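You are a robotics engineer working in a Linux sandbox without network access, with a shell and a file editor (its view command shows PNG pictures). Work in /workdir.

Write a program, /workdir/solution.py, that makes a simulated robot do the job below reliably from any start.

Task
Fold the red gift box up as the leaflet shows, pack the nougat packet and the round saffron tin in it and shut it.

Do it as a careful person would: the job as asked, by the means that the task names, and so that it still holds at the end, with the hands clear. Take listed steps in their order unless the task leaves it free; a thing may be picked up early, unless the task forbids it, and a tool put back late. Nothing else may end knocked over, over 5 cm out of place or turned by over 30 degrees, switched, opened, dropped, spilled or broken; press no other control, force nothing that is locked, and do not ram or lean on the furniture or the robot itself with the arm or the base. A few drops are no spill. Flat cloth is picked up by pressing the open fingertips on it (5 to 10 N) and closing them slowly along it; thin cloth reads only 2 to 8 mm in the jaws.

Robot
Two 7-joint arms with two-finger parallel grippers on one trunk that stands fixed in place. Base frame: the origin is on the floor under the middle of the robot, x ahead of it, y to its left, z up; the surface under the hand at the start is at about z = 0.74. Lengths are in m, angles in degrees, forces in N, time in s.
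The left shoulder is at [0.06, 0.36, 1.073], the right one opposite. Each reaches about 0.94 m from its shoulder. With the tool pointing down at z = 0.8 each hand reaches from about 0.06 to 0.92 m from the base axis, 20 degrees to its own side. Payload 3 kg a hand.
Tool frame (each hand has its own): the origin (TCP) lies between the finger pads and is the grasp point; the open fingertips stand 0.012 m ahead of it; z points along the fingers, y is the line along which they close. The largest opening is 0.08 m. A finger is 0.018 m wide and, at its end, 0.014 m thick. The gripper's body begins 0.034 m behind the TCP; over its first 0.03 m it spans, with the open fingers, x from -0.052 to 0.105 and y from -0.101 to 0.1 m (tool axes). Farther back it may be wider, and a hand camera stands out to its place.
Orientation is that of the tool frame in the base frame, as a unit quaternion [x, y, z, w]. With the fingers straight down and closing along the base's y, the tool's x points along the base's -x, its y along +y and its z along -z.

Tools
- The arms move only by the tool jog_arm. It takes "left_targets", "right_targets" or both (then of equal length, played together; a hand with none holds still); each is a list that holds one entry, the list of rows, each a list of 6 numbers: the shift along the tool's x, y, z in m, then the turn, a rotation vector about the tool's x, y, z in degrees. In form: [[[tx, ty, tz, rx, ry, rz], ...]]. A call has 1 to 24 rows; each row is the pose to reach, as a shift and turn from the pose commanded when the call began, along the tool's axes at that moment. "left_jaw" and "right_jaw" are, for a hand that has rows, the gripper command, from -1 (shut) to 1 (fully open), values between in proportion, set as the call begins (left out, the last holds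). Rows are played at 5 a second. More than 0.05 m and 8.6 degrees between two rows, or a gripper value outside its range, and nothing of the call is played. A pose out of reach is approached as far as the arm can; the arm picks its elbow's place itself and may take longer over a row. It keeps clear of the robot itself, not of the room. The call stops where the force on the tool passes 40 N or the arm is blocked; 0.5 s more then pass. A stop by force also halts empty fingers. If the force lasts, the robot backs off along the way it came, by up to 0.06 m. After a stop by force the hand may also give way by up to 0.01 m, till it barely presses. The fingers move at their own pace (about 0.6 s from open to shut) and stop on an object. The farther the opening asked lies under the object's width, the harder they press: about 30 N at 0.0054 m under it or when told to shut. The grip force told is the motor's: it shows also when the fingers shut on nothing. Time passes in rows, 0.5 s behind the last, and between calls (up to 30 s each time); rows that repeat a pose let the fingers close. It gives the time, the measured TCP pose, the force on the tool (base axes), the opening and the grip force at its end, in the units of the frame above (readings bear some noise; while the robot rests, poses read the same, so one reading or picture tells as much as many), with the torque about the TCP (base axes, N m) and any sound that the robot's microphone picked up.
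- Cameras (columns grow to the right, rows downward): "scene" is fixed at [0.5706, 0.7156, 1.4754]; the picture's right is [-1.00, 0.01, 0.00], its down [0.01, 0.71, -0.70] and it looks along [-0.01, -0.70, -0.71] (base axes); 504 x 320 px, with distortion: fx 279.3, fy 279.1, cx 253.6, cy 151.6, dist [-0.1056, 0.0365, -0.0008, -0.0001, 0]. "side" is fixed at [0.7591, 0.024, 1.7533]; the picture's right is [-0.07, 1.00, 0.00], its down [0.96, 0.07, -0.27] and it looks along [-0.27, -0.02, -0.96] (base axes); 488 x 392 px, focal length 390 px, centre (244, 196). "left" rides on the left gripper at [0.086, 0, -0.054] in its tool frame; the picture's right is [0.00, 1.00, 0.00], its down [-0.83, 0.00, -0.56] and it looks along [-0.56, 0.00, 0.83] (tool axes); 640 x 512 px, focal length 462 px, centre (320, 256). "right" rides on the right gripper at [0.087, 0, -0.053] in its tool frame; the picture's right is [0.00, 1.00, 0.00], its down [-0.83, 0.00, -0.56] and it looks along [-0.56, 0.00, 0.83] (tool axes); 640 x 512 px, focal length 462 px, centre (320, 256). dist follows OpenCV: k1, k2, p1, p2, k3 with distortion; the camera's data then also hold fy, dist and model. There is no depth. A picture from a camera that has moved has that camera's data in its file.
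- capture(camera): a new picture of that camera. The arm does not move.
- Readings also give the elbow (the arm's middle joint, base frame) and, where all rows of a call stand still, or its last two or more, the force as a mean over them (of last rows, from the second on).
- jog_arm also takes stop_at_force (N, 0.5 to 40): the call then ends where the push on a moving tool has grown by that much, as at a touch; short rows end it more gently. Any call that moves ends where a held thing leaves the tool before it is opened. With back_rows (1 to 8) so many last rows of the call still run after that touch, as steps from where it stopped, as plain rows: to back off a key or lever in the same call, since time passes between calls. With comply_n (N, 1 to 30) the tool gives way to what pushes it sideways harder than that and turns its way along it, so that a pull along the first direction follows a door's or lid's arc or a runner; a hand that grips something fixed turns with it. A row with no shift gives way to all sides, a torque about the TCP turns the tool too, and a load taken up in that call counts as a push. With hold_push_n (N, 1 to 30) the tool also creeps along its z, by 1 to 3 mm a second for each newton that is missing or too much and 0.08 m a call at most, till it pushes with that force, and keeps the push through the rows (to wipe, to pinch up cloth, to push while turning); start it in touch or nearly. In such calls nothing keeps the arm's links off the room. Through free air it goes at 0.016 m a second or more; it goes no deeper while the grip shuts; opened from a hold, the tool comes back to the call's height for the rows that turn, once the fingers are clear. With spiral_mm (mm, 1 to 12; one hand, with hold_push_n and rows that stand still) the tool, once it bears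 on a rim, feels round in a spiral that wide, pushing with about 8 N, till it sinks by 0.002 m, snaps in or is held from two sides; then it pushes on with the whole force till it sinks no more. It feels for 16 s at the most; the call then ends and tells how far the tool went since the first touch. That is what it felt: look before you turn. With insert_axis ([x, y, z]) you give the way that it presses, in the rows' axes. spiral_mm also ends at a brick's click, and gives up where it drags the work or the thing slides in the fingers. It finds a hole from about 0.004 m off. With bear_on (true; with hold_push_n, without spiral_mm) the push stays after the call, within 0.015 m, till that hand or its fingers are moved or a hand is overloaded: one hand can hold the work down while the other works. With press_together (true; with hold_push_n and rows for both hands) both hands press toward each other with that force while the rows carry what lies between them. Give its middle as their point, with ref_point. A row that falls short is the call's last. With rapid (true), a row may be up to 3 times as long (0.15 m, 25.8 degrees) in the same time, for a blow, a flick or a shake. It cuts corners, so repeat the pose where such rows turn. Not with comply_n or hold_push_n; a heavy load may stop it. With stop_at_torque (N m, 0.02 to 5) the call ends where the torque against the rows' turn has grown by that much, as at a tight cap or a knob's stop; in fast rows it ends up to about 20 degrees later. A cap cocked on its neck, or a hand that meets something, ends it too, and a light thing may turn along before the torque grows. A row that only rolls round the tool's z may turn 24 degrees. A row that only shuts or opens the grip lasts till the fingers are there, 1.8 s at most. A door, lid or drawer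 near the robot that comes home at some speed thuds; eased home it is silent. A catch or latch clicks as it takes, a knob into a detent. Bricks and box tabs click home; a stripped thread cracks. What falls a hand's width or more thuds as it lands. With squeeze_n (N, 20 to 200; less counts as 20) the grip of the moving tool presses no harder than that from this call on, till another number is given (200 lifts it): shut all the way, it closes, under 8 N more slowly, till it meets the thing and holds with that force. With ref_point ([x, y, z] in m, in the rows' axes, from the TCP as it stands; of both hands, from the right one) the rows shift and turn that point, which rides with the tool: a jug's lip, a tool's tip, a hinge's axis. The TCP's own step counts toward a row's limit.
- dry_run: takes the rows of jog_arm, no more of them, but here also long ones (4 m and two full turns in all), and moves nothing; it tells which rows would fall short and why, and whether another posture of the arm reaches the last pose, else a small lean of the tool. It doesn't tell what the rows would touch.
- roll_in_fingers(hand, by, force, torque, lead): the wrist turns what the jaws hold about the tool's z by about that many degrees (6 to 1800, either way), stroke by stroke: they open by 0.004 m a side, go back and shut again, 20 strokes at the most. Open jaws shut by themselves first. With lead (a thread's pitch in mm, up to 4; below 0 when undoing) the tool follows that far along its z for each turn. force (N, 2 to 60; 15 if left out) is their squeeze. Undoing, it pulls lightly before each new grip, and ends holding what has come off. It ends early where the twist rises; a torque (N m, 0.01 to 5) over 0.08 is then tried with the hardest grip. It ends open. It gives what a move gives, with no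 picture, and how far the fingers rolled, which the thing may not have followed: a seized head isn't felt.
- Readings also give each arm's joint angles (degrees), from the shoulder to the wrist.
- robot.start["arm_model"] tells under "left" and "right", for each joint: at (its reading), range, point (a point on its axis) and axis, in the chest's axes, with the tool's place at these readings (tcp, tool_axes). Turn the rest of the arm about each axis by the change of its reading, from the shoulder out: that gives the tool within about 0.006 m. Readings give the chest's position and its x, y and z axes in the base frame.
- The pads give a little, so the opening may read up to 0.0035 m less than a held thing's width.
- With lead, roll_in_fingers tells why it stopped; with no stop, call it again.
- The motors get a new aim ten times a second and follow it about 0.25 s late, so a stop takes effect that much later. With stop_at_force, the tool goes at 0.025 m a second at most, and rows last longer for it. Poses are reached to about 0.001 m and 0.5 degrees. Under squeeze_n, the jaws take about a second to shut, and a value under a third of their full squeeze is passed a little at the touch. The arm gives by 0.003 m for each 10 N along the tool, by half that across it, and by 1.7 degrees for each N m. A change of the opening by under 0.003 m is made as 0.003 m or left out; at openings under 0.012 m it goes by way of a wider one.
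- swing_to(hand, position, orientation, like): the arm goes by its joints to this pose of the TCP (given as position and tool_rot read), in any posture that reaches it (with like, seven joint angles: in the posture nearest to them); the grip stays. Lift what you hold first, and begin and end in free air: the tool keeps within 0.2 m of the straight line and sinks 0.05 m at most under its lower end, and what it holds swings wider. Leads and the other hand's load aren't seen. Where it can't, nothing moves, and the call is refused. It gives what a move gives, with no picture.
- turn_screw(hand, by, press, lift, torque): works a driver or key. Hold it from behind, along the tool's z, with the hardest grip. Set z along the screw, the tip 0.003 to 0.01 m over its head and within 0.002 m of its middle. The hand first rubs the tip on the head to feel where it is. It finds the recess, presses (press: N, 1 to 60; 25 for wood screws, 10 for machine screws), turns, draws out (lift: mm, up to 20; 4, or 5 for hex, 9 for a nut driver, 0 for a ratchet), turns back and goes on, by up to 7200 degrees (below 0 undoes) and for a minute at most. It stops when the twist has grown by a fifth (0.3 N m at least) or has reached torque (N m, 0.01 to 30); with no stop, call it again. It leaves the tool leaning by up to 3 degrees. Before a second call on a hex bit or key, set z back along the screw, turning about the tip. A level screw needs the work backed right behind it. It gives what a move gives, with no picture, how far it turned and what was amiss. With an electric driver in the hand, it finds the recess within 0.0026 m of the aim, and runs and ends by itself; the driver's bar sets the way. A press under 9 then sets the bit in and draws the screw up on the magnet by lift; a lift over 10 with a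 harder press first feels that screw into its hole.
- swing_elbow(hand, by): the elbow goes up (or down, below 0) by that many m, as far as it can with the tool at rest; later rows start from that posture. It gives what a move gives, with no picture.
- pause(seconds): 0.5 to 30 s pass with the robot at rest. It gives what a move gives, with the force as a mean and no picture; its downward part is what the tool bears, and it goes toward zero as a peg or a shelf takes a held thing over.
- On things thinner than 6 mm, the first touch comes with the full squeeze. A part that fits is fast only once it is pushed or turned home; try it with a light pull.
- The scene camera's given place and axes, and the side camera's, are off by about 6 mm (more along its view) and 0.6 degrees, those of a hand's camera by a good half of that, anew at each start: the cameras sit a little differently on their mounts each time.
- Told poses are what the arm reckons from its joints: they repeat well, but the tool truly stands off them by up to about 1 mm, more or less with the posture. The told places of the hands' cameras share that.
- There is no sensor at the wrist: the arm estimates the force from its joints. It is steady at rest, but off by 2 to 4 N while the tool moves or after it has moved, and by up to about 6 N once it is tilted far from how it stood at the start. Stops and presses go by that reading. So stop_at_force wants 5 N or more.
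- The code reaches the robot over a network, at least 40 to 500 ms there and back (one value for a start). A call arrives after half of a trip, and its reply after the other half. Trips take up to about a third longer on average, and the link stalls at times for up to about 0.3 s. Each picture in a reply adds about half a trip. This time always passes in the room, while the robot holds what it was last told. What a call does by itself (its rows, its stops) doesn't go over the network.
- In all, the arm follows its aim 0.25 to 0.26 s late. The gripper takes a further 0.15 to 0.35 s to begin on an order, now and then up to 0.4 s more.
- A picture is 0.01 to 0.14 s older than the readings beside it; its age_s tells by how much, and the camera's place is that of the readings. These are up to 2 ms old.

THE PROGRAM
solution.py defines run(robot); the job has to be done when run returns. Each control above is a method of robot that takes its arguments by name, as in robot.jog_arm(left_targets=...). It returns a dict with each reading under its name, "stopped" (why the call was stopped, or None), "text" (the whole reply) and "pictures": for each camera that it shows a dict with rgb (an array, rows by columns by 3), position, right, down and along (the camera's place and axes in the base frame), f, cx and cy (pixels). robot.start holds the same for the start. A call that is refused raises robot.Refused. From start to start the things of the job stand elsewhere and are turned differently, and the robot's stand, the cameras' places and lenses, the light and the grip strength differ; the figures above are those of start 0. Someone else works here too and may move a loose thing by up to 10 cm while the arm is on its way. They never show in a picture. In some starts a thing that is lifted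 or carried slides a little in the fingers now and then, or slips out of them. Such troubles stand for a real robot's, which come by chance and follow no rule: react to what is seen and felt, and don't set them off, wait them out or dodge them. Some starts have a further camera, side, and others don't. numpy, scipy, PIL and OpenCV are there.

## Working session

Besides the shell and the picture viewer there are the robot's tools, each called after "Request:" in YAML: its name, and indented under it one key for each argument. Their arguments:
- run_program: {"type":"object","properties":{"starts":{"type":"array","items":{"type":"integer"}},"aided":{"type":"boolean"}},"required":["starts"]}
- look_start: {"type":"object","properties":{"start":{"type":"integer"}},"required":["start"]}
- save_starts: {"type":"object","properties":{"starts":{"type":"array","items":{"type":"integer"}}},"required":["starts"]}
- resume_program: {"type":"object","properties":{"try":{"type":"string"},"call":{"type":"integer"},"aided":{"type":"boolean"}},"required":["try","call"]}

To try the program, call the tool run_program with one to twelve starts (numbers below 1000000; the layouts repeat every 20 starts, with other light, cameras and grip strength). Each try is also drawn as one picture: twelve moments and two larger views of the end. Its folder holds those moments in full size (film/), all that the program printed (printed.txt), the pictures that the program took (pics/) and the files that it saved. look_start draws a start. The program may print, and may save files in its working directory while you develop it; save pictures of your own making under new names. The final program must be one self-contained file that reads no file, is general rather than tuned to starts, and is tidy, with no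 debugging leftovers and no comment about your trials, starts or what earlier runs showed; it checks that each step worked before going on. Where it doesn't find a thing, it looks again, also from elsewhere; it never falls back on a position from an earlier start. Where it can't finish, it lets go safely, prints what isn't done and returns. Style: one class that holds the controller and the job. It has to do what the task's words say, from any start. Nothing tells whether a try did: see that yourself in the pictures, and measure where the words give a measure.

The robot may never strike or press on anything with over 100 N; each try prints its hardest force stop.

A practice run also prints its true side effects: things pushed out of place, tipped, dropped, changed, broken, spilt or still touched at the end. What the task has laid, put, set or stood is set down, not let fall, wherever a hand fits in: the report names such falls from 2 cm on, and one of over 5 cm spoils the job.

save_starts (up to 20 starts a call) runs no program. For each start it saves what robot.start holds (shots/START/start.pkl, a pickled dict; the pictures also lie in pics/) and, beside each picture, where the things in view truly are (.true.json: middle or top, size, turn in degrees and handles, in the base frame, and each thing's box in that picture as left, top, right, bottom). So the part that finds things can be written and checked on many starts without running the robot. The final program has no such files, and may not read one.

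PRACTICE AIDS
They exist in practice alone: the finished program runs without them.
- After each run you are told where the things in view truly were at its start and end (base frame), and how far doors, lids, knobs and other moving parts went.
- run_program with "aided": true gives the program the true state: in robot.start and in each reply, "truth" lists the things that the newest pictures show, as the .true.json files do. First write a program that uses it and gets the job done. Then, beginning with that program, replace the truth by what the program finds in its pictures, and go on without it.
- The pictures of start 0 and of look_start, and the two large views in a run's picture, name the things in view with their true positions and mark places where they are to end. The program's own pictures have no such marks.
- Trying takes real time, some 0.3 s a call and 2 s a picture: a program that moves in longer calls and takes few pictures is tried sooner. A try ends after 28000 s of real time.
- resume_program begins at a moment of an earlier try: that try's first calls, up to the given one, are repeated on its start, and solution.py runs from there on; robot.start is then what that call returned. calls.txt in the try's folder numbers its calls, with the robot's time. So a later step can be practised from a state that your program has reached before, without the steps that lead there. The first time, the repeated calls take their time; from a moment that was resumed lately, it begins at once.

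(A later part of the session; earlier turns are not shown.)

Request:
run_program:
  starts: [400,401,402,403,404,405,406,407,408,409,410,411]

```text
start 400: the program ran to its end; ended at 857 s after 492 calls; force stops 0; side effects: none; picture: runs/128_start400/film.png
truly, at the start (base frame, m): red gift box middle [0.552, 0.146, 0.741], turned -9.0 degrees; nougat packet middle [0.446, -0.228, 0.759], turned 36.0 degrees; red gift box inside top [0.552, 0.15, 0.742], turned -9.0 degrees; round saffron tin middle [0.508, -0.302, 0.758], turned 48.0 degrees; gift board middle [0.475, -0.262, 0.744], turned 40.0 degrees; red gift box back wall middle [0.565, 0.232, 0.741], turned to -0.0 degrees (shut 90.0, open 0.0); red gift box right back ear middle [0.672, 0.214, 0.741], turned to 0.0 degrees (shut 90.0, open 0.0); red gift box right outer wall middle [0.667, 0.128, 0.741], turned to -0.0 degrees (shut 90.0, open 0.0); red gift box lid middle [0.578, 0.317, 0.741], turned to 0.0 degrees (shut 90.0, open 0.0); red gift box front wall middle [0.538, 0.061, 0.741], turned to 0.0 degrees (shut 90.0, open 0.0); red gift box left back ear middle [0.458, 0.247, 0.741], turned to 0.0 degrees (shut 90.0, open 0.0); red gift box right wall top middle [0.7, 0.123, 0.741], turned to 0.0 degrees (shut 90.0, open 0.0); red gift box left outer wall middle [0.436, 0.164, 0.741], turned to -0.0 degrees (shut 90.0, open 0.0); red gift box right lid wing middle [0.678, 0.303, 0.741], turned to 0.0 degrees (shut 90.0, open 0.0); red gift box right front ear middle [0.645, 0.045, 0.741], turned to -0.0 degrees (shut 90.0, open 0.0); red gift box right inner wall middle [0.733, 0.118, 0.741], turned to 0.0 degrees (shut 90.0, open 0.0)
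truly, at the end (base frame, m): red gift box middle [0.468, 0.259, 0.741], turned -112.0 degrees; nougat packet middle [0.487, 0.277, 0.752], turned -19.0 degrees; red gift box inside top [0.472, 0.258, 0.742], turned -112.0 degrees; round saffron tin middle [0.463, 0.217, 0.751], turned 29.0 degrees; red gift box left wall top middle [0.499, 0.337, 0.803], turned to 91.6 degrees (shut 90.0, open 0.0); red gift box right wall top middle [0.437, 0.181, 0.803], turned to 93.1 degrees (shut 90.0, open 0.0); red gift box left lid wing middle [0.497, 0.331, 0.778], turned to 89.1 degrees (shut 90.0, open 0.0); red gift box left outer wall middle [0.5, 0.339, 0.772], turned to 89.6 degrees (shut 90.0, open 0.0); red gift box left front ear middle [0.47, 0.348, 0.771], turned to 89.5 degrees (shut 90.0, open 0.0); red gift box left inner wall middle [0.498, 0.334, 0.772], turned to 87.7 degrees (shut 90.0, open 0.0); red gift box lid middle [0.468, 0.259, 0.801], turned to 91.2 degrees (shut 90.0, open 0.0); red gift box right front ear middle [0.408, 0.193, 0.771], turned to 89.5 degrees (shut 90.0, open 0.0); red gift box left back ear middle [0.528, 0.325, 0.77], turned to 89.5 degrees (shut 90.0, open 0.0); red gift box right lid wing middle [0.44, 0.188, 0.778], turned to 91.4 degrees (shut 90.0, open 0.0); red gift box right outer wall middle [0.437, 0.179, 0.772], turned to 89.6 degrees (shut 90.0, open 0.0); red gift box right inner wall middle [0.438, 0.184, 0.772], turned to 86.3 degrees (shut 90.0, open 0.0)
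truly, parts that move: red gift box back wall turns from 90 (shut) to 0 (open) degrees: -0 at the start, -0 to 150.7 on the way, 90.9 at the end; red gift box right back ear turns from 90 (shut) to 0 (open) degrees: 0 at the start, -24.7 to 155.5 on the way, 89.5 at the end; red gift box right outer wall turns from 90 (shut) to 0 (open) degrees: -0 at the start, -7.3 to 90.4 on the way, 89.6 at the end; red gift box lid turns from 90 (shut) to 0 (open) degrees: 0 at the start, -22.5 to 91.3 on the way, 91.2 at the end; red gift box front wall turns from 90 (shut) to 0 (open) degrees: 0 at the start, 0 to 146.4 on the way, 89.4 at the end; red gift box left back ear turns from 90 (shut) to 0 (open) degrees: 0 at the start, -24.7 to 155.6 on the way, 89.5 at the end; red gift box right wall top turns from 90 (shut) to 0 (open) degrees: 0 at the start, -0.3 to 94.1 on the way, 93.1 at the end; red gift box left outer wall turns from 90 (shut) to 0 (open) degrees: -0 at the start, -0.5 to 90.5 on the way, 89.6 at the end
The box is folded, packed and shut.

start 401: the program ran to its end; ended at 944 s after 536 calls; force stops 0; side effects: none; picture: runs/128_start401/film.png
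truly, at the start (base frame, m): red gift box middle [0.554, 0.267, 0.741], turned -104.0 degrees; nougat packet middle [0.62, -0.028, 0.759], turned 31.0 degrees; red gift box inside top [0.558, 0.266, 0.742], turned -104.0 degrees; round saffron tin middle [0.676, -0.108, 0.758], turned 43.0 degrees; gift board middle [0.646, -0.065, 0.744], turned 35.0 degrees; red gift box front wall middle [0.47, 0.289, 0.741], turned to 0.0 degrees (shut 90.0, open 0.0); red gift box right front ear middle [0.444, 0.184, 0.741], turned to -0.0 degrees (shut 90.0, open 0.0); red gift box left front ear middle [0.498, 0.393, 0.741], turned to -0.0 degrees (shut 90.0, open 0.0); red gift box right outer wall middle [0.525, 0.154, 0.741], turned to -0.0 degrees (shut 90.0, open 0.0); red gift box left outer wall middle [0.583, 0.38, 0.741], turned to -0.0 degrees (shut 90.0, open 0.0); red gift box back wall middle [0.638, 0.245, 0.741], turned to -0.0 degrees (shut 90.0, open 0.0); red gift box right wall top middle [0.516, 0.122, 0.741], turned to 0.0 degrees (shut 90.0, open 0.0); red gift box left wall top middle [0.591, 0.413, 0.741], turned to 0.0 degrees (shut 90.0, open 0.0); red gift box right back ear middle [0.61, 0.141, 0.741], turned to 0.0 degrees (shut 90.0, open 0.0); red gift box right inner wall middle [0.508, 0.09, 0.741], turned to 0.0 degrees (shut 90.0, open 0.0); red gift box left back ear middle [0.663, 0.351, 0.741], turned to 0.0 degrees (shut 90.0, open 0.0)
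truly, at the end (base frame, m): red gift box middle [0.482, 0.207, 0.741], turned -92.0 degrees; nougat packet middle [0.486, 0.237, 0.752], turned -2.0 degrees; red gift box inside top [0.486, 0.207, 0.742], turned -92.0 degrees; round saffron tin middle [0.479, 0.18, 0.751], turned 40.0 degrees; red gift box left wall top middle [0.485, 0.291, 0.803], turned to 88.4 degrees (shut 90.0, open 0.0); red gift box right wall top middle [0.478, 0.124, 0.803], turned to 89.5 degrees (shut 90.0, open 0.0); red gift box left lid wing middle [0.484, 0.285, 0.778], turned to 89.4 degrees (shut 90.0, open 0.0); red gift box left outer wall middle [0.485, 0.293, 0.772], turned to 89.6 degrees (shut 90.0, open 0.0); red gift box left inner wall middle [0.485, 0.288, 0.773], turned to 90.9 degrees (shut 90.0, open 0.0); red gift box left front ear middle [0.453, 0.292, 0.771], turned to 89.5 degrees (shut 90.0, open 0.0); red gift box lid middle [0.482, 0.207, 0.801], turned to 91.3 degrees (shut 90.0, open 0.0); red gift box right front ear middle [0.447, 0.125, 0.771], turned to 89.5 degrees (shut 90.0, open 0.0); red gift box right lid wing middle [0.479, 0.131, 0.778], turned to 91.9 degrees (shut 90.0, open 0.0); red gift box left back ear middle [0.516, 0.29, 0.77], turned to 89.5 degrees (shut 90.0, open 0.0); red gift box right outer wall middle [0.478, 0.121, 0.772], turned to 89.6 degrees (shut 90.0, open 0.0); red gift box right inner wall middle [0.479, 0.127, 0.773], turned to 89.8 degrees (shut 90.0, open 0.0)
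truly, parts that move: red gift box front wall turns from 90 (shut) to 0 (open) degrees: 0 at the start, 0 to 147.3 on the way, 89.4 at the end; red gift box right front ear turns from 90 (shut) to 0 (open) degrees: -0 at the start, -22.6 to 164.1 on the way, 89.5 at the end; red gift box left front ear turns from 90 (shut) to 0 (open) degrees: -0 at the start, -22.6 to 164.4 on the way, 89.5 at the end; red gift box right outer wall turns from 90 (shut) to 0 (open) degrees: -0 at the start, -0.4 to 90.5 on the way, 89.6 at the end; red gift box left outer wall turns from 90 (shut) to 0 (open) degrees: -0 at the start, -0.6 to 90.4 on the way, 89.6 at the end; red gift box back wall turns from 90 (shut) to 0 (open) degrees: -0 at the start, -0 to 150 on the way, 90.9 at the end; red gift box right wall top turns from 90 (shut) to 0 (open) degrees: 0 at the start, -0.4 to 90.7 on the way, 89.5 at the end; red gift box left wall top turns from 90 (shut) to 0 (open) degrees: 0 at the start, -0.4 to 88.6 on the way, 88.4 at the end
The box is folded, packed and shut.

start 402: the program ran to its end; ended at 999 s after 539 calls; force stops 0; side effects: none; picture: runs/128_start402/film.png
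truly, at the start (base frame, m): red gift box middle [0.48, 0.201, 0.741], turned 26.0 degrees; nougat packet middle [0.524, -0.05, 0.759], turned -94.0 degrees; red gift box inside top [0.478, 0.204, 0.742], turned 26.0 degrees; round saffron tin middle [0.427, -0.049, 0.758], turned -82.0 degrees; red gift box lid middle [0.405, 0.357, 0.741], turned to 0.0 degrees (shut 90.0, open 0.0); red gift box back wall middle [0.442, 0.279, 0.741], turned to -0.0 degrees (shut 90.0, open 0.0); red gift box tuck flap middle [0.369, 0.431, 0.741], turned to -0.0 degrees (shut 90.0, open 0.0); red gift box right lid wing middle [0.495, 0.401, 0.741], turned to 0.0 degrees (shut 90.0, open 0.0); red gift box left lid wing middle [0.314, 0.314, 0.741], turned to 0.0 degrees (shut 90.0, open 0.0); red gift box right back ear middle [0.54, 0.324, 0.741], turned to 0.0 degrees (shut 90.0, open 0.0); red gift box left back ear middle [0.345, 0.231, 0.741], turned to 0.0 degrees (shut 90.0, open 0.0); red gift box right outer wall middle [0.585, 0.251, 0.741], turned to -0.0 degrees (shut 90.0, open 0.0); red gift box left outer wall middle [0.374, 0.15, 0.741], turned to -0.0 degrees (shut 90.0, open 0.0); red gift box right wall top middle [0.615, 0.266, 0.741], turned to 0.0 degrees (shut 90.0, open 0.0); red gift box left wall top middle [0.344, 0.136, 0.741], turned to 0.0 degrees (shut 90.0, open 0.0); gift board middle [0.479, -0.049, 0.744], turned -90.0 degrees
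truly, at the end (base frame, m): red gift box middle [0.482, 0.215, 0.741], turned -93.0 degrees; nougat packet middle [0.492, 0.243, 0.752], turned 179.0 degrees; red gift box inside top [0.486, 0.215, 0.742], turned -93.0 degrees; round saffron tin middle [0.479, 0.187, 0.751], turned -85.0 degrees; red gift box left wall top middle [0.487, 0.298, 0.803], turned to 88.9 degrees (shut 90.0, open 0.0); red gift box right wall top middle [0.478, 0.131, 0.803], turned to 90.4 degrees (shut 90.0, open 0.0); red gift box left lid wing middle [0.486, 0.292, 0.778], turned to 91.6 degrees (shut 90.0, open 0.0); red gift box left outer wall middle [0.487, 0.301, 0.772], turned to 89.6 degrees (shut 90.0, open 0.0); red gift box left inner wall middle [0.486, 0.296, 0.773], turned to 90.5 degrees (shut 90.0, open 0.0); red gift box left front ear middle [0.455, 0.3, 0.771], turned to 89.5 degrees (shut 90.0, open 0.0); red gift box lid middle [0.483, 0.215, 0.801], turned to 91.3 degrees (shut 90.0, open 0.0); red gift box right front ear middle [0.447, 0.133, 0.771], turned to 89.5 degrees (shut 90.0, open 0.0); red gift box left back ear middle [0.517, 0.297, 0.77], turned to 89.5 degrees (shut 90.0, open 0.0); red gift box right lid wing middle [0.478, 0.139, 0.778], turned to 93.8 degrees (shut 90.0, open 0.0); red gift box right outer wall middle [0.478, 0.129, 0.772], turned to 89.6 degrees (shut 90.0, open 0.0); red gift box right inner wall middle [0.478, 0.134, 0.772], turned to 88.9 degrees (shut 90.0, open 0.0)
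truly, parts that move: red gift box lid turns from 90 (shut) to 0 (open) degrees: 0 at the start, -20.5 to 91.5 on the way, 91.3 at the end; red gift box back wall turns from 90 (shut) to 0 (open) degrees: -0 at the start, -0 to 150.4 on the way, 90.9 at the end; red gift box tuck flap turns from 90 (shut) to 0 (open) degrees: -0 at the start, -36.8 to 123.1 on the way, 88.3 at the end; red gift box right lid wing turns from 90 (shut) to 0 (open) degrees: 0 at the start, 0 to 162.7 on the way, 93.8 at the end; red gift box left lid wing turns from 90 (shut) to 0 (open) degrees: 0 at the start, 0 to 158.7 on the way, 91.6 at the end; red gift box right back ear turns from 90 (shut) to 0 (open) degrees: 0 at the start, -23.7 to 156.8 on the way, 89.5 at the end; red gift box left back ear turns from 90 (shut) to 0 (open) degrees: 0 at the start, -23.7 to 156.3 on the way, 89.5 at the end; red gift box right outer wall turns from 90 (shut) to 0 (open) degrees: -0 at the start, -2 to 90.5 on the way, 89.6 at the end
The box is folded, packed and shut.

start 403: the program ran to its end; ended at 862 s after 478 calls; force stops 0; side effects: none; picture: runs/128_start403/film.png
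truly, at the start (base frame, m): red gift box middle [0.462, 0.219, 0.741], turned -78.0 degrees; nougat packet middle [0.469, -0.075, 0.76], turned -51.0 degrees; red gift box inside top [0.466, 0.22, 0.742], turned -78.0 degrees; round saffron tin middle [0.398, -0.141, 0.759], turned -39.0 degrees; gift board middle [0.436, -0.106, 0.746], turned -47.0 degrees; red gift box left lid wing middle [0.611, 0.354, 0.741], turned to -0.0 degrees (shut 90.0, open 0.0); red gift box left back ear middle [0.523, 0.342, 0.741], turned to -0.0 degrees (shut 90.0, open 0.0); red gift box lid middle [0.631, 0.255, 0.741], turned to 0.1 degrees (shut 90.0, open 0.0); red gift box back wall middle [0.547, 0.237, 0.741], turned to -0.1 degrees (shut 90.0, open 0.0); red gift box left outer wall middle [0.438, 0.333, 0.741], turned to 0.0 degrees (shut 90.0, open 0.0); red gift box tuck flap middle [0.712, 0.272, 0.741], turned to 0.0 degrees (shut 90.0, open 0.0); red gift box right inner wall middle [0.5, 0.04, 0.741], turned to -0.1 degrees (shut 90.0, open 0.0); red gift box left wall top middle [0.431, 0.366, 0.741], turned to -0.0 degrees (shut 90.0, open 0.0); red gift box left inner wall middle [0.424, 0.398, 0.741], turned to -0.0 degrees (shut 90.0, open 0.0); red gift box right wall top middle [0.494, 0.072, 0.741], turned to -0.2 degrees (shut 90.0, open 0.0); red gift box right lid wing middle [0.653, 0.157, 0.741], turned to -0.0 degrees (shut 90.0, open 0.0)
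truly, at the end (base frame, m): red gift box middle [0.48, 0.215, 0.741], turned -94.0 degrees; nougat packet middle [0.489, 0.244, 0.752], turned -2.0 degrees; red gift box inside top [0.484, 0.215, 0.742], turned -94.0 degrees; round saffron tin middle [0.479, 0.186, 0.751], turned -46.0 degrees; red gift box left wall top middle [0.486, 0.299, 0.803], turned to 96.0 degrees (shut 90.0, open 0.0); red gift box right wall top middle [0.475, 0.132, 0.803], turned to 89.2 degrees (shut 90.0, open 0.0); red gift box left lid wing middle [0.485, 0.292, 0.778], turned to 91.3 degrees (shut 90.0, open 0.0); red gift box left outer wall middle [0.486, 0.301, 0.772], turned to 89.6 degrees (shut 90.0, open 0.0); red gift box left front ear middle [0.454, 0.301, 0.771], turned to 89.5 degrees (shut 90.0, open 0.0); red gift box lid middle [0.48, 0.215, 0.801], turned to 91.3 degrees (shut 90.0, open 0.0); red gift box left inner wall middle [0.485, 0.296, 0.772], turned to 83.3 degrees (shut 90.0, open 0.0); red gift box right front ear middle [0.443, 0.134, 0.771], turned to 89.5 degrees (shut 90.0, open 0.0); red gift box left back ear middle [0.516, 0.297, 0.77], turned to 89.5 degrees (shut 90.0, open 0.0); red gift box right lid wing middle [0.475, 0.138, 0.778], turned to 91.3 degrees (shut 90.0, open 0.0); red gift box right outer wall middle [0.475, 0.129, 0.772], turned to 89.6 degrees (shut 90.0, open 0.0); red gift box right inner wall middle [0.475, 0.135, 0.773], turned to 90.2 degrees (shut 90.0, open 0.0)
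truly, parts that move: red gift box left lid wing turns from 90 (shut) to 0 (open) degrees: -0 at the start, -0 to 165.9 on the way, 91.3 at the end; red gift box left back ear turns from 90 (shut) to 0 (open) degrees: -0 at the start, -23.5 to 157 on the way, 89.5 at the end; red gift box lid turns from 90 (shut) to 0 (open) degrees: 0.1 at the start, -26.6 to 91.5 on the way, 91.3 at the end; red gift box back wall turns from 90 (shut) to 0 (open) degrees: -0.1 at the start, -0.1 to 150.3 on the way, 90.8 at the end; red gift box left outer wall turns from 90 (shut) to 0 (open) degrees: 0 at the start, -0.6 to 90.5 on the way, 89.6 at the end; red gift box tuck flap turns from 90 (shut) to 0 (open) degrees: 0 at the start, -35.4 to 120.3 on the way, 88.3 at the end; red gift box right inner wall turns from 90 (shut) to 0 (open) degrees: -0.1 at the start, -0.1 to 140.5 on the way, 90.2 at the end; red gift box left wall top turns from 90 (shut) to 0 (open) degrees: -0 at the start, -0.3 to 96.8 on the way, 96 at the end
The box is folded, packed and shut.

start 404: the program ran to its end; ended at 921 s after 480 calls; force stops 0; side effects: none; picture: runs/128_start404/film.png
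truly, at the start (base frame, m): red gift box middle [0.469, 0.129, 0.741], turned -33.0 degrees; nougat packet middle [0.623, -0.387, 0.759], turned -169.0 degrees; red gift box inside top [0.471, 0.132, 0.742], turned -33.0 degrees; round saffron tin middle [0.598, -0.293, 0.758], turned -157.0 degrees; red gift box right lid wing middle [0.648, 0.22, 0.741], turned to 0.0 degrees (shut 90.0, open 0.0); red gift box right back ear middle [0.606, 0.142, 0.741], turned to 0.0 degrees (shut 90.0, open 0.0); red gift box lid middle [0.563, 0.274, 0.741], turned to 0.0 degrees (shut 90.0, open 0.0); red gift box back wall middle [0.516, 0.202, 0.741], turned to -0.0 degrees (shut 90.0, open 0.0); red gift box right outer wall middle [0.567, 0.065, 0.741], turned to -0.0 degrees (shut 90.0, open 0.0); gift board middle [0.611, -0.343, 0.744], turned -165.0 degrees; red gift box tuck flap middle [0.608, 0.343, 0.741], turned to -0.0 degrees (shut 90.0, open 0.0); red gift box right wall top middle [0.595, 0.047, 0.741], turned to 0.0 degrees (shut 90.0, open 0.0); red gift box right inner wall middle [0.623, 0.029, 0.741], turned to 0.0 degrees (shut 90.0, open 0.0); red gift box left lid wing middle [0.479, 0.33, 0.741], turned to 0.0 degrees (shut 90.0, open 0.0); red gift box left back ear middle [0.425, 0.259, 0.741], turned to 0.0 degrees (shut 90.0, open 0.0); red gift box right front ear middle [0.514, -0.002, 0.741], turned to -0.0 degrees (shut 90.0, open 0.0)
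truly, at the end (base frame, m): red gift box middle [0.482, 0.213, 0.741], turned -94.0 degrees; nougat packet middle [0.49, 0.241, 0.752], turned 177.0 degrees; red gift box inside top [0.486, 0.213, 0.742], turned -94.0 degrees; round saffron tin middle [0.479, 0.185, 0.751], turned -161.0 degrees; red gift box left wall top middle [0.487, 0.297, 0.803], turned to 89.4 degrees (shut 90.0, open 0.0); red gift box right wall top middle [0.476, 0.13, 0.803], turned to 89.6 degrees (shut 90.0, open 0.0); red gift box left lid wing middle [0.487, 0.29, 0.778], turned to 90.4 degrees (shut 90.0, open 0.0); red gift box left outer wall middle [0.488, 0.299, 0.772], turned to 89.6 degrees (shut 90.0, open 0.0); red gift box left front ear middle [0.456, 0.299, 0.771], turned to 89.5 degrees (shut 90.0, open 0.0); red gift box left inner wall middle [0.487, 0.294, 0.773], turned to 90.0 degrees (shut 90.0, open 0.0); red gift box lid middle [0.482, 0.213, 0.801], turned to 91.4 degrees (shut 90.0, open 0.0); red gift box right front ear middle [0.445, 0.132, 0.771], turned to 89.5 degrees (shut 90.0, open 0.0); red gift box right lid wing middle [0.477, 0.138, 0.778], turned to 94.0 degrees (shut 90.0, open 0.0); red gift box left back ear middle [0.518, 0.295, 0.77], turned to 89.5 degrees (shut 90.0, open 0.0); red gift box right outer wall middle [0.476, 0.127, 0.772], turned to 89.6 degrees (shut 90.0, open 0.0); red gift box right inner wall middle [0.476, 0.133, 0.773], turned to 89.8 degrees (shut 90.0, open 0.0)
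truly, parts that move: red gift box right lid wing turns from 90 (shut) to 0 (open) degrees: 0 at the start, 0 to 162.5 on the way, 94 at the end; red gift box right back ear turns from 90 (shut) to 0 (open) degrees: 0 at the start, -24 to 154.8 on the way, 89.5 at the end; red gift box lid turns from 90 (shut) to 0 (open) degrees: 0 at the start, -22.6 to 91.5 on the way, 91.4 at the end; red gift box back wall turns from 90 (shut) to 0 (open) degrees: -0 at the start, -0 to 150.5 on the way, 90.7 at the end; red gift box right outer wall turns from 90 (shut) to 0 (open) degrees: -0 at the start, -0.5 to 90.5 on the way, 89.6 at the end; red gift box tuck flap turns from 90 (shut) to 0 (open) degrees: -0 at the start, -36.4 to 121.9 on the way, 88.1 at the end; red gift box right wall top turns from 90 (shut) to 0 (open) degrees: 0 at the start, -0.4 to 90.9 on the way, 89.6 at the end; red gift box right inner wall turns from 90 (shut) to 0 (open) degrees: 0 at the start, 0 to 141.2 on the way, 89.8 at the end
The box is folded, packed and shut.

start 405: the program ran to its end; ended at 937 s after 505 calls; force stops 1, the hardest at 40 N; side effects: none; picture: runs/128_start405/film.png
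truly, at the start (base frame, m): red gift box middle [0.458, 0.129, 0.741], turned -120.0 degrees; nougat packet middle [0.509, -0.336, 0.759], turned 123.0 degrees; red gift box inside top [0.461, 0.127, 0.742], turned -120.0 degrees; round saffron tin middle [0.586, -0.277, 0.758], turned 135.0 degrees; red gift box left outer wall middle [0.516, 0.23, 0.741], turned to -0.0 degrees (shut 90.0, open 0.0); red gift box left wall top middle [0.533, 0.259, 0.741], turned to 0.0 degrees (shut 90.0, open 0.0); red gift box left front ear middle [0.438, 0.265, 0.741], turned to -0.0 degrees (shut 90.0, open 0.0); red gift box left back ear middle [0.586, 0.18, 0.741], turned to 0.0 degrees (shut 90.0, open 0.0); red gift box front wall middle [0.383, 0.172, 0.741], turned to 0.0 degrees (shut 90.0, open 0.0); red gift box left inner wall middle [0.549, 0.288, 0.741], turned to 0.0 degrees (shut 90.0, open 0.0); red gift box back wall middle [0.533, 0.085, 0.741], turned to -0.0 degrees (shut 90.0, open 0.0); red gift box left lid wing middle [0.659, 0.129, 0.741], turned to 0.0 degrees (shut 90.0, open 0.0); red gift box right outer wall middle [0.4, 0.027, 0.741], turned to -0.0 degrees (shut 90.0, open 0.0); red gift box right front ear middle [0.33, 0.077, 0.741], turned to -0.0 degrees (shut 90.0, open 0.0); red gift box lid middle [0.608, 0.043, 0.741], turned to -0.0 degrees (shut 90.0, open 0.0); red gift box right back ear middle [0.478, -0.008, 0.741], turned to 0.0 degrees (shut 90.0, open 0.0)
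truly, at the end (base frame, m): red gift box middle [0.482, 0.212, 0.741], turned -94.0 degrees; nougat packet middle [0.488, 0.239, 0.752], turned 177.0 degrees; red gift box inside top [0.486, 0.212, 0.742], turned -94.0 degrees; round saffron tin middle [0.477, 0.185, 0.751], turned 136.0 degrees; red gift box left wall top middle [0.489, 0.296, 0.803], turned to 91.7 degrees (shut 90.0, open 0.0); red gift box right wall top middle [0.476, 0.129, 0.803], turned to 94.8 degrees (shut 90.0, open 0.0); red gift box left lid wing middle [0.489, 0.289, 0.778], turned to 92.8 degrees (shut 90.0, open 0.0); red gift box left front ear middle [0.458, 0.298, 0.771], turned to 89.5 degrees (shut 90.0, open 0.0); red gift box left outer wall middle [0.489, 0.298, 0.772], turned to 89.6 degrees (shut 90.0, open 0.0); red gift box left inner wall middle [0.489, 0.293, 0.772], turned to 87.6 degrees (shut 90.0, open 0.0); red gift box lid middle [0.483, 0.212, 0.801], turned to 91.5 degrees (shut 90.0, open 0.0); red gift box right front ear middle [0.444, 0.132, 0.771], turned to 89.6 degrees (shut 90.0, open 0.0); red gift box right lid wing middle [0.477, 0.136, 0.778], turned to 92.0 degrees (shut 90.0, open 0.0); red gift box left back ear middle [0.52, 0.293, 0.77], turned to 89.5 degrees (shut 90.0, open 0.0); red gift box right outer wall middle [0.476, 0.127, 0.772], turned to 89.6 degrees (shut 90.0, open 0.0); red gift box right inner wall middle [0.476, 0.132, 0.772], turned to 84.5 degrees (shut 90.0, open 0.0)
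truly, parts that move: red gift box left outer wall turns from 90 (shut) to 0 (open) degrees: -0 at the start, -0.7 to 90.4 on the way, 89.6 at the end; red gift box left wall top turns from 90 (shut) to 0 (open) degrees: 0 at the start, -0.4 to 92.8 on the way, 91.7 at the end; red gift box left front ear turns from 90 (shut) to 0 (open) degrees: -0 at the start, -18.8 to 172 on the way, 89.5 at the end; red gift box left back ear turns from 90 (shut) to 0 (open) degrees: 0 at the start, -24.3 to 154.9 on the way, 89.5 at the end; red gift box front wall turns from 90 (shut) to 0 (open) degrees: 0 at the start, 0 to 146 on the way, 89.4 at the end; red gift box left inner wall turns from 90 (shut) to 0 (open) degrees: 0 at the start, 0 to 140.3 on the way, 87.6 at the end; red gift box back wall turns from 90 (shut) to 0 (open) degrees: -0 at the start, -0.1 to 150.6 on the way, 90.7 at the end; red gift box left lid wing turns from 90 (shut) to 0 (open) degrees: 0 at the start, 0 to 160.7 on the way, 92.8 at the end
The box is folded, packed and shut.

start 406: the program ran to its end; ended at 1050 s after 527 calls; force stops 0; side effects: none; picture: runs/128_start406/film.png
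truly, at the start (base frame, m): red gift box middle [0.495, 0.1, 0.741], turned -81.0 degrees; nougat packet middle [0.489, -0.337, 0.759], turned -150.0 degrees; red gift box inside top [0.499, 0.101, 0.742], turned -81.0 degrees; round saffron tin middle [0.435, -0.257, 0.758], turned -138.0 degrees; gift board middle [0.464, -0.3, 0.744], turned -146.0 degrees; red gift box left lid wing middle [0.65, 0.228, 0.741], turned to 0.0 degrees (shut 90.0, open 0.0); red gift box right inner wall middle [0.525, -0.081, 0.741], turned to 0.0 degrees (shut 90.0, open 0.0); red gift box lid middle [0.665, 0.128, 0.741], turned to -0.0 degrees (shut 90.0, open 0.0); red gift box left back ear middle [0.561, 0.221, 0.741], turned to 0.0 degrees (shut 90.0, open 0.0); red gift box tuck flap middle [0.747, 0.142, 0.741], turned to -0.0 degrees (shut 90.0, open 0.0); red gift box right wall top middle [0.519, -0.048, 0.741], turned to 0.0 degrees (shut 90.0, open 0.0); red gift box back wall middle [0.581, 0.114, 0.741], turned to -0.0 degrees (shut 90.0, open 0.0); gift box leaflet middle [0.913, 0.098, 0.873], turned -77.0 degrees; red gift box right outer wall middle [0.514, -0.015, 0.741], turned to -0.0 degrees (shut 90.0, open 0.0); red gift box left outer wall middle [0.476, 0.215, 0.741], turned to -0.0 degrees (shut 90.0, open 0.0); red gift box right lid wing middle [0.683, 0.029, 0.741], turned to 0.0 degrees (shut 90.0, open 0.0)
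truly, at the end (base frame, m): red gift box middle [0.487, 0.212, 0.741], turned -91.0 degrees; nougat packet middle [0.494, 0.244, 0.752], turned 179.0 degrees; red gift box inside top [0.491, 0.212, 0.742], turned -91.0 degrees; round saffron tin middle [0.484, 0.184, 0.751], turned -140.0 degrees; red gift box left wall top middle [0.489, 0.296, 0.803], turned to 96.5 degrees (shut 90.0, open 0.0); red gift box right wall top middle [0.485, 0.128, 0.803], turned to 94.9 degrees (shut 90.0, open 0.0); red gift box left lid wing middle [0.488, 0.288, 0.778], turned to 93.3 degrees (shut 90.0, open 0.0); red gift box left front ear middle [0.457, 0.296, 0.771], turned to 89.5 degrees (shut 90.0, open 0.0); red gift box left outer wall middle [0.489, 0.298, 0.772], turned to 89.6 degrees (shut 90.0, open 0.0); red gift box left inner wall middle [0.489, 0.293, 0.772], turned to 82.8 degrees (shut 90.0, open 0.0); red gift box lid middle [0.487, 0.212, 0.801], turned to 91.1 degrees (shut 90.0, open 0.0); red gift box right front ear middle [0.454, 0.129, 0.771], turned to 89.5 degrees (shut 90.0, open 0.0); red gift box right lid wing middle [0.485, 0.136, 0.778], turned to 94.2 degrees (shut 90.0, open 0.0); red gift box left back ear middle [0.519, 0.295, 0.77], turned to 89.5 degrees (shut 90.0, open 0.0); red gift box right outer wall middle [0.485, 0.126, 0.772], turned to 89.6 degrees (shut 90.0, open 0.0); red gift box right inner wall middle [0.485, 0.131, 0.772], turned to 84.4 degrees (shut 90.0, open 0.0)
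truly, parts that move: red gift box left lid wing turns from 90 (shut) to 0 (open) degrees: 0 at the start, 0 to 161.3 on the way, 93.3 at the end; red gift box right inner wall turns from 90 (shut) to 0 (open) degrees: 0 at the start, 0 to 142.1 on the way, 84.4 at the end; red gift box lid turns from 90 (shut) to 0 (open) degrees: -0 at the start, -27.3 to 91.5 on the way, 91.1 at the end; red gift box left back ear turns from 90 (shut) to 0 (open) degrees: 0 at the start, -22.6 to 155.8 on the way, 89.5 at the end; red gift box tuck flap turns from 90 (shut) to 0 (open) degrees: -0 at the start, -34.3 to 121.4 on the way, 88.5 at the end; red gift box right wall top turns from 90 (shut) to 0 (open) degrees: 0 at the start, -0.4 to 95.6 on the way, 94.9 at the end; red gift box back wall turns from 90 (shut) to 0 (open) degrees: -0 at the start, -0 to 150 on the way, 91 at the end; red gift box right outer wall turns from 90 (shut) to 0 (open) degrees: -0 at the start, -6.9 to 90.5 on the way, 89.6 at the end
The box is folded, packed and shut.

start 407: the program ran to its end; ended at 350 s after 205 calls; force stops 0; side effects: none; picture: runs/128_start407/film.png
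truly, at the start (base frame, m): red gift box middle [0.511, 0.16, 0.741], turned -30.0 degrees; nougat packet middle [0.658, -0.121, 0.759], turned -120.0 degrees; red gift box inside top [0.513, 0.164, 0.742], turned -30.0 degrees; round saffron tin middle [0.571, -0.079, 0.758], turned -108.0 degrees; red gift box left back ear middle [0.46, 0.288, 0.741], turned to 0.0 degrees (shut 90.0, open 0.0); red gift box back wall middle [0.554, 0.236, 0.741], turned to -0.0 degrees (shut 90.0, open 0.0); red gift box left lid wing middle [0.511, 0.361, 0.741], turned to 0.0 degrees (shut 90.0, open 0.0); red gift box left outer wall middle [0.41, 0.219, 0.741], turned to -0.0 degrees (shut 90.0, open 0.0); red gift box left wall top middle [0.381, 0.235, 0.741], turned to -0.0 degrees (shut 90.0, open 0.0); red gift box lid middle [0.597, 0.31, 0.741], turned to 0.0 degrees (shut 90.0, open 0.0); red gift box left inner wall middle [0.352, 0.252, 0.741], turned to -0.0 degrees (shut 90.0, open 0.0); gift board middle [0.618, -0.102, 0.744], turned -116.0 degrees; red gift box left front ear middle [0.375, 0.14, 0.741], turned to -0.0 degrees (shut 90.0, open 0.0); red gift box tuck flap middle [0.639, 0.381, 0.741], turned to -0.0 degrees (shut 90.0, open 0.0); red gift box right back ear middle [0.647, 0.18, 0.741], turned to 0.0 degrees (shut 90.0, open 0.0); red gift box front wall middle [0.468, 0.085, 0.741], turned to 0.0 degrees (shut 90.0, open 0.0)
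truly, at the end (base frame, m): red gift box middle [0.574, 0.304, 0.741], turned -90.0 degrees; nougat packet middle [0.658, -0.121, 0.759], turned -120.0 degrees; red gift box inside top [0.578, 0.304, 0.742], turned -90.0 degrees; round saffron tin middle [0.571, -0.079, 0.758], turned -108.0 degrees; red gift box right lid wing middle [0.632, 0.203, 0.859], turned to 0.1 degrees (shut 90.0, open 0.0); red gift box tuck flap middle [0.631, 0.304, 0.94], turned to 3.3 degrees (shut 90.0, open 0.0); red gift box left lid wing middle [0.633, 0.404, 0.859], turned to 0.1 degrees (shut 90.0, open 0.0); red gift box left front ear middle [0.516, 0.412, 0.77], turned to -1.3 degrees (shut 90.0, open 0.0); red gift box lid middle [0.632, 0.304, 0.858], turned to 1.9 degrees (shut 90.0, open 0.0); red gift box right front ear middle [0.513, 0.196, 0.77], turned to -6.5 degrees (shut 90.0, open 0.0); red gift box right back ear middle [0.635, 0.196, 0.77], turned to -10.0 degrees (shut 90.0, open 0.0); red gift box right inner wall middle [0.573, 0.121, 0.741], turned to 0.1 degrees (shut 90.0, open 0.0); red gift box front wall middle [0.516, 0.304, 0.772], turned to 86.3 degrees (shut 90.0, open 0.0); red gift box right wall top middle [0.573, 0.154, 0.741], turned to -0.1 degrees (shut 90.0, open 0.0); red gift box right outer wall middle [0.573, 0.187, 0.741], turned to 0.0 degrees (shut 90.0, open 0.0); red gift box left outer wall middle [0.574, 0.421, 0.741], turned to 0.0 degrees (shut 90.0, open 0.0)
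truly, parts that move: red gift box left back ear turns from 90 (shut) to 0 (open) degrees: 0 at the start, -23.7 to 0 on the way, -10 at the end; red gift box back wall turns from 90 (shut) to 0 (open) degrees: -0 at the start, -0 to 150.4 on the way, 88 at the end; red gift box left lid wing turns from 90 (shut) to 0 (open) degrees: 0 at the start, 0 to 0.1 on the way, 0.1 at the end; red gift box left outer wall turns from 90 (shut) to 0 (open) degrees: -0 at the start, -0 to -0 on the way, 0 at the end; red gift box left wall top turns from 90 (shut) to 0 (open) degrees: -0 at the start, -0 to 1.2 on the way, 0.8 at the end; red gift box lid turns from 90 (shut) to 0 (open) degrees: 0 at the start, 0 to 7.1 on the way, 1.9 at the end; red gift box left inner wall turns from 90 (shut) to 0 (open) degrees: -0 at the start, -0 to 0.7 on the way, 0.6 at the end; red gift box left front ear turns from 90 (shut) to 0 (open) degrees: -0 at the start, -17.8 to -0 on the way, -1.3 at the end
Stopped: an ear does not stay folded in. Not done: fold in the ears; fold and lock the left wall; fold and lock the right wall; pack the nougat packet; pack the saffron tin; fold the wings of the lid; shut the lid.

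start 408: the program ran to its end; ended at 988 s after 520 calls; force stops 2, the hardest at 40 N; side effects: none; picture: runs/128_start408/film.png
truly, at the start (base frame, m): red gift box middle [0.465, 0.233, 0.741], turned -112.0 degrees; nougat packet middle [0.464, -0.085, 0.759], turned 62.0 degrees; red gift box inside top [0.469, 0.231, 0.742], turned -112.0 degrees; round saffron tin middle [0.552, -0.125, 0.758], turned 74.0 degrees; red gift box left front ear middle [0.426, 0.365, 0.741], turned to -0.0 degrees (shut 90.0, open 0.0); red gift box left outer wall middle [0.509, 0.341, 0.741], turned to -0.0 degrees (shut 90.0, open 0.0); red gift box left wall top middle [0.521, 0.372, 0.741], turned to 0.0 degrees (shut 90.0, open 0.0); red gift box front wall middle [0.385, 0.265, 0.741], turned to 0.0 degrees (shut 90.0, open 0.0); red gift box left inner wall middle [0.533, 0.402, 0.741], turned to 0.0 degrees (shut 90.0, open 0.0); gift board middle [0.505, -0.103, 0.744], turned 66.0 degrees; red gift box left back ear middle [0.585, 0.301, 0.741], turned to 0.0 degrees (shut 90.0, open 0.0); red gift box back wall middle [0.546, 0.2, 0.741], turned to -0.0 degrees (shut 90.0, open 0.0); red gift box right front ear middle [0.345, 0.164, 0.741], turned to -0.0 degrees (shut 90.0, open 0.0); red gift box right outer wall middle [0.421, 0.124, 0.741], turned to -0.0 degrees (shut 90.0, open 0.0); red gift box left lid wing middle [0.664, 0.261, 0.741], turned to 0.0 degrees (shut 90.0, open 0.0); red gift box right lid wing middle [0.589, 0.074, 0.741], turned to 0.0 degrees (shut 90.0, open 0.0)
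truly, at the end (base frame, m): red gift box middle [0.479, 0.214, 0.741], turned -92.0 degrees; nougat packet middle [0.483, 0.244, 0.752], turned 1.0 degrees; red gift box inside top [0.483, 0.214, 0.742], turned -92.0 degrees; round saffron tin middle [0.476, 0.186, 0.751], turned 71.0 degrees; red gift box left wall top middle [0.481, 0.298, 0.803], turned to 87.2 degrees (shut 90.0, open 0.0); red gift box right wall top middle [0.477, 0.13, 0.803], turned to 88.6 degrees (shut 90.0, open 0.0); red gift box left lid wing middle [0.481, 0.291, 0.778], turned to 91.1 degrees (shut 90.0, open 0.0); red gift box left outer wall middle [0.481, 0.3, 0.772], turned to 89.6 degrees (shut 90.0, open 0.0); red gift box left inner wall middle [0.481, 0.295, 0.773], turned to 92.1 degrees (shut 90.0, open 0.0); red gift box left front ear middle [0.45, 0.298, 0.771], turned to 89.6 degrees (shut 90.0, open 0.0); red gift box lid middle [0.479, 0.214, 0.801], turned to 91.3 degrees (shut 90.0, open 0.0); red gift box right front ear middle [0.445, 0.131, 0.771], turned to 89.6 degrees (shut 90.0, open 0.0); red gift box right lid wing middle [0.477, 0.137, 0.778], turned to 92.0 degrees (shut 90.0, open 0.0); red gift box left back ear middle [0.512, 0.297, 0.77], turned to 89.5 degrees (shut 90.0, open 0.0); red gift box right outer wall middle [0.476, 0.128, 0.772], turned to 89.6 degrees (shut 90.0, open 0.0); red gift box right inner wall middle [0.477, 0.133, 0.773], turned to 90.8 degrees (shut 90.0, open 0.0)
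truly, parts that move: red gift box left front ear turns from 90 (shut) to 0 (open) degrees: -0 at the start, -20.8 to 165.3 on the way, 89.6 at the end; red gift box left outer wall turns from 90 (shut) to 0 (open) degrees: -0 at the start, -0.6 to 90.5 on the way, 89.6 at the end; red gift box left wall top turns from 90 (shut) to 0 (open) degrees: 0 at the start, -0.4 to 87.6 on the way, 87.2 at the end; red gift box front wall turns from 90 (shut) to 0 (open) degrees: 0 at the start, 0 to 146.7 on the way, 89.4 at the end; red gift box left inner wall turns from 90 (shut) to 0 (open) degrees: 0 at the start, 0 to 123.4 on the way, 92.1 at the end; red gift box left back ear turns from 90 (shut) to 0 (open) degrees: 0 at the start, -23.5 to 155 on the way, 89.5 at the end; red gift box back wall turns from 90 (shut) to 0 (open) degrees: -0 at the start, -0 to 150.3 on the way, 90.8 at the end; red gift box right front ear turns from 90 (shut) to 0 (open) degrees: -0 at the start, -20.8 to 166.2 on the way, 89.6 at the end
The box is folded, packed and shut.

start 409: the program ran to its end; ended at 907 s after 497 calls; force stops 1, the hardest at 40 N; side effects: none; picture: runs/128_start409/film.png
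truly, at the start (base frame, m): red gift box middle [0.414, 0.266, 0.741], turned -109.0 degrees; nougat packet middle [0.478, -0.16, 0.759], turned -114.0 degrees; red gift box inside top [0.418, 0.265, 0.742], turned -109.0 degrees; round saffron tin middle [0.386, -0.127, 0.758], turned -102.0 degrees; gift board middle [0.435, -0.145, 0.744], turned -110.0 degrees; red gift box left back ear middle [0.531, 0.34, 0.741], turned to 0.0 degrees (shut 90.0, open 0.0); red gift box left outer wall middle [0.453, 0.377, 0.741], turned to -0.0 degrees (shut 90.0, open 0.0); red gift box back wall middle [0.497, 0.237, 0.741], turned to -0.0 degrees (shut 90.0, open 0.0); red gift box left wall top middle [0.464, 0.408, 0.741], turned to 0.0 degrees (shut 90.0, open 0.0); red gift box left lid wing middle [0.612, 0.304, 0.741], turned to 0.0 degrees (shut 90.0, open 0.0); red gift box right lid wing middle [0.546, 0.114, 0.741], turned to 0.0 degrees (shut 90.0, open 0.0); red gift box left inner wall middle [0.474, 0.439, 0.741], turned to 0.0 degrees (shut 90.0, open 0.0); red gift box lid middle [0.578, 0.209, 0.741], turned to -0.0 degrees (shut 90.0, open 0.0); red gift box right back ear middle [0.46, 0.136, 0.741], turned to 0.0 degrees (shut 90.0, open 0.0); red gift box right inner wall middle [0.355, 0.093, 0.741], turned to 0.0 degrees (shut 90.0, open 0.0); red gift box left front ear middle [0.369, 0.396, 0.741], turned to -0.0 degrees (shut 90.0, open 0.0)
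truly, at the end (base frame, m): red gift box middle [0.477, 0.216, 0.741], turned -91.0 degrees; nougat packet middle [0.483, 0.244, 0.752], turned -179.0 degrees; red gift box inside top [0.481, 0.216, 0.742], turned -91.0 degrees; round saffron tin middle [0.475, 0.188, 0.751], turned -103.0 degrees; red gift box left wall top middle [0.479, 0.3, 0.803], turned to 96.3 degrees (shut 90.0, open 0.0); red gift box right wall top middle [0.475, 0.132, 0.803], turned to 90.5 degrees (shut 90.0, open 0.0); red gift box left lid wing middle [0.478, 0.292, 0.778], turned to 94.2 degrees (shut 90.0, open 0.0); red gift box left outer wall middle [0.479, 0.302, 0.772], turned to 89.6 degrees (shut 90.0, open 0.0); red gift box left inner wall middle [0.478, 0.297, 0.772], turned to 83.0 degrees (shut 90.0, open 0.0); red gift box left front ear middle [0.447, 0.3, 0.771], turned to 89.5 degrees (shut 90.0, open 0.0); red gift box lid middle [0.477, 0.216, 0.801], turned to 91.1 degrees (shut 90.0, open 0.0); red gift box right front ear middle [0.443, 0.133, 0.771], turned to 89.5 degrees (shut 90.0, open 0.0); red gift box left back ear middle [0.509, 0.299, 0.77], turned to 89.5 degrees (shut 90.0, open 0.0); red gift box right lid wing middle [0.475, 0.14, 0.778], turned to 93.8 degrees (shut 90.0, open 0.0); red gift box right outer wall middle [0.475, 0.13, 0.772], turned to 89.6 degrees (shut 90.0, open 0.0); red gift box right inner wall middle [0.475, 0.135, 0.772], turned to 88.8 degrees (shut 90.0, open 0.0)
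truly, parts that move: red gift box left back ear turns from 90 (shut) to 0 (open) degrees: 0 at the start, -23.7 to 155.9 on the way, 89.5 at the end; red gift box left outer wall turns from 90 (shut) to 0 (open) degrees: -0 at the start, -0.7 to 90.5 on the way, 89.6 at the end; red gift box back wall turns from 90 (shut) to 0 (open) degrees: -0 at the start, -0 to 150.4 on the way, 91 at the end; red gift box left wall top turns from 90 (shut) to 0 (open) degrees: 0 at the start, -0.4 to 96.9 on the way, 96.3 at the end; red gift box left lid wing turns from 90 (shut) to 0 (open) degrees: 0 at the start, 0 to 163.6 on the way, 94.2 at the end; red gift box right lid wing turns from 90 (shut) to 0 (open) degrees: 0 at the start, 0 to 165.2 on the way, 93.8 at the end; red gift box left inner wall turns from 90 (shut) to 0 (open) degrees: 0 at the start, 0 to 141.6 on the way, 83 at the end; red gift box lid turns from 90 (shut) to 0 (open) degrees: -0 at the start, -29.3 to 91.5 on the way, 91.1 at the end
The box is folded, packed and shut.

start 410: the program ran to its end; ended at 838 s after 461 calls; force stops 0; side effects: none; picture: runs/128_start410/film.png
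truly, at the start (base frame, m): red gift box middle [0.566, 0.224, 0.741], turned -49.0 degrees; nougat packet middle [0.608, -0.235, 0.759], turned -154.0 degrees; red gift box inside top [0.569, 0.227, 0.742], turned -49.0 degrees; round saffron tin middle [0.558, -0.151, 0.758], turned -142.0 degrees; red gift box left front ear middle [0.431, 0.25, 0.741], turned to -0.0 degrees (shut 90.0, open 0.0); red gift box left outer wall middle [0.49, 0.313, 0.741], turned to -0.0 degrees (shut 90.0, open 0.0); red gift box left wall top middle [0.468, 0.338, 0.741], turned to 0.0 degrees (shut 90.0, open 0.0); red gift box left inner wall middle [0.446, 0.363, 0.741], turned to 0.0 degrees (shut 90.0, open 0.0); red gift box front wall middle [0.501, 0.167, 0.741], turned to 0.0 degrees (shut 90.0, open 0.0); gift board middle [0.585, -0.196, 0.744], turned -150.0 degrees; red gift box left back ear middle [0.56, 0.362, 0.741], turned to 0.0 degrees (shut 90.0, open 0.0); red gift box back wall middle [0.632, 0.281, 0.741], turned to -0.0 degrees (shut 90.0, open 0.0); red gift box right front ear middle [0.573, 0.087, 0.741], turned to -0.0 degrees (shut 90.0, open 0.0); red gift box left lid wing middle [0.632, 0.414, 0.741], turned to 0.0 degrees (shut 90.0, open 0.0); red gift box right outer wall middle [0.643, 0.136, 0.741], turned to -0.0 degrees (shut 90.0, open 0.0); red gift box lid middle [0.697, 0.337, 0.741], turned to 0.0 degrees (shut 90.0, open 0.0)
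truly, at the end (base frame, m): red gift box middle [0.481, 0.211, 0.741], turned -94.0 degrees; nougat packet middle [0.488, 0.239, 0.752], turned 179.0 degrees; red gift box inside top [0.485, 0.211, 0.742], turned -94.0 degrees; round saffron tin middle [0.477, 0.183, 0.751], turned -145.0 degrees; red gift box left wall top middle [0.487, 0.294, 0.803], turned to 88.3 degrees (shut 90.0, open 0.0); red gift box right wall top middle [0.476, 0.127, 0.803], turned to 88.4 degrees (shut 90.0, open 0.0); red gift box left lid wing middle [0.486, 0.288, 0.778], turned to 91.6 degrees (shut 90.0, open 0.0); red gift box left front ear middle [0.455, 0.296, 0.771], turned to 89.5 degrees (shut 90.0, open 0.0); red gift box left outer wall middle [0.487, 0.297, 0.772], turned to 89.6 degrees (shut 90.0, open 0.0); red gift box left inner wall middle [0.486, 0.292, 0.773], turned to 91.1 degrees (shut 90.0, open 0.0); red gift box lid middle [0.481, 0.211, 0.801], turned to 91.1 degrees (shut 90.0, open 0.0); red gift box right front ear middle [0.444, 0.129, 0.771], turned to 89.5 degrees (shut 90.0, open 0.0); red gift box right lid wing middle [0.476, 0.135, 0.778], turned to 93.2 degrees (shut 90.0, open 0.0); red gift box left back ear middle [0.517, 0.292, 0.77], turned to 89.5 degrees (shut 90.0, open 0.0); red gift box right outer wall middle [0.476, 0.125, 0.772], turned to 89.6 degrees (shut 90.0, open 0.0); red gift box right inner wall middle [0.476, 0.13, 0.773], turned to 90.9 degrees (shut 90.0, open 0.0)
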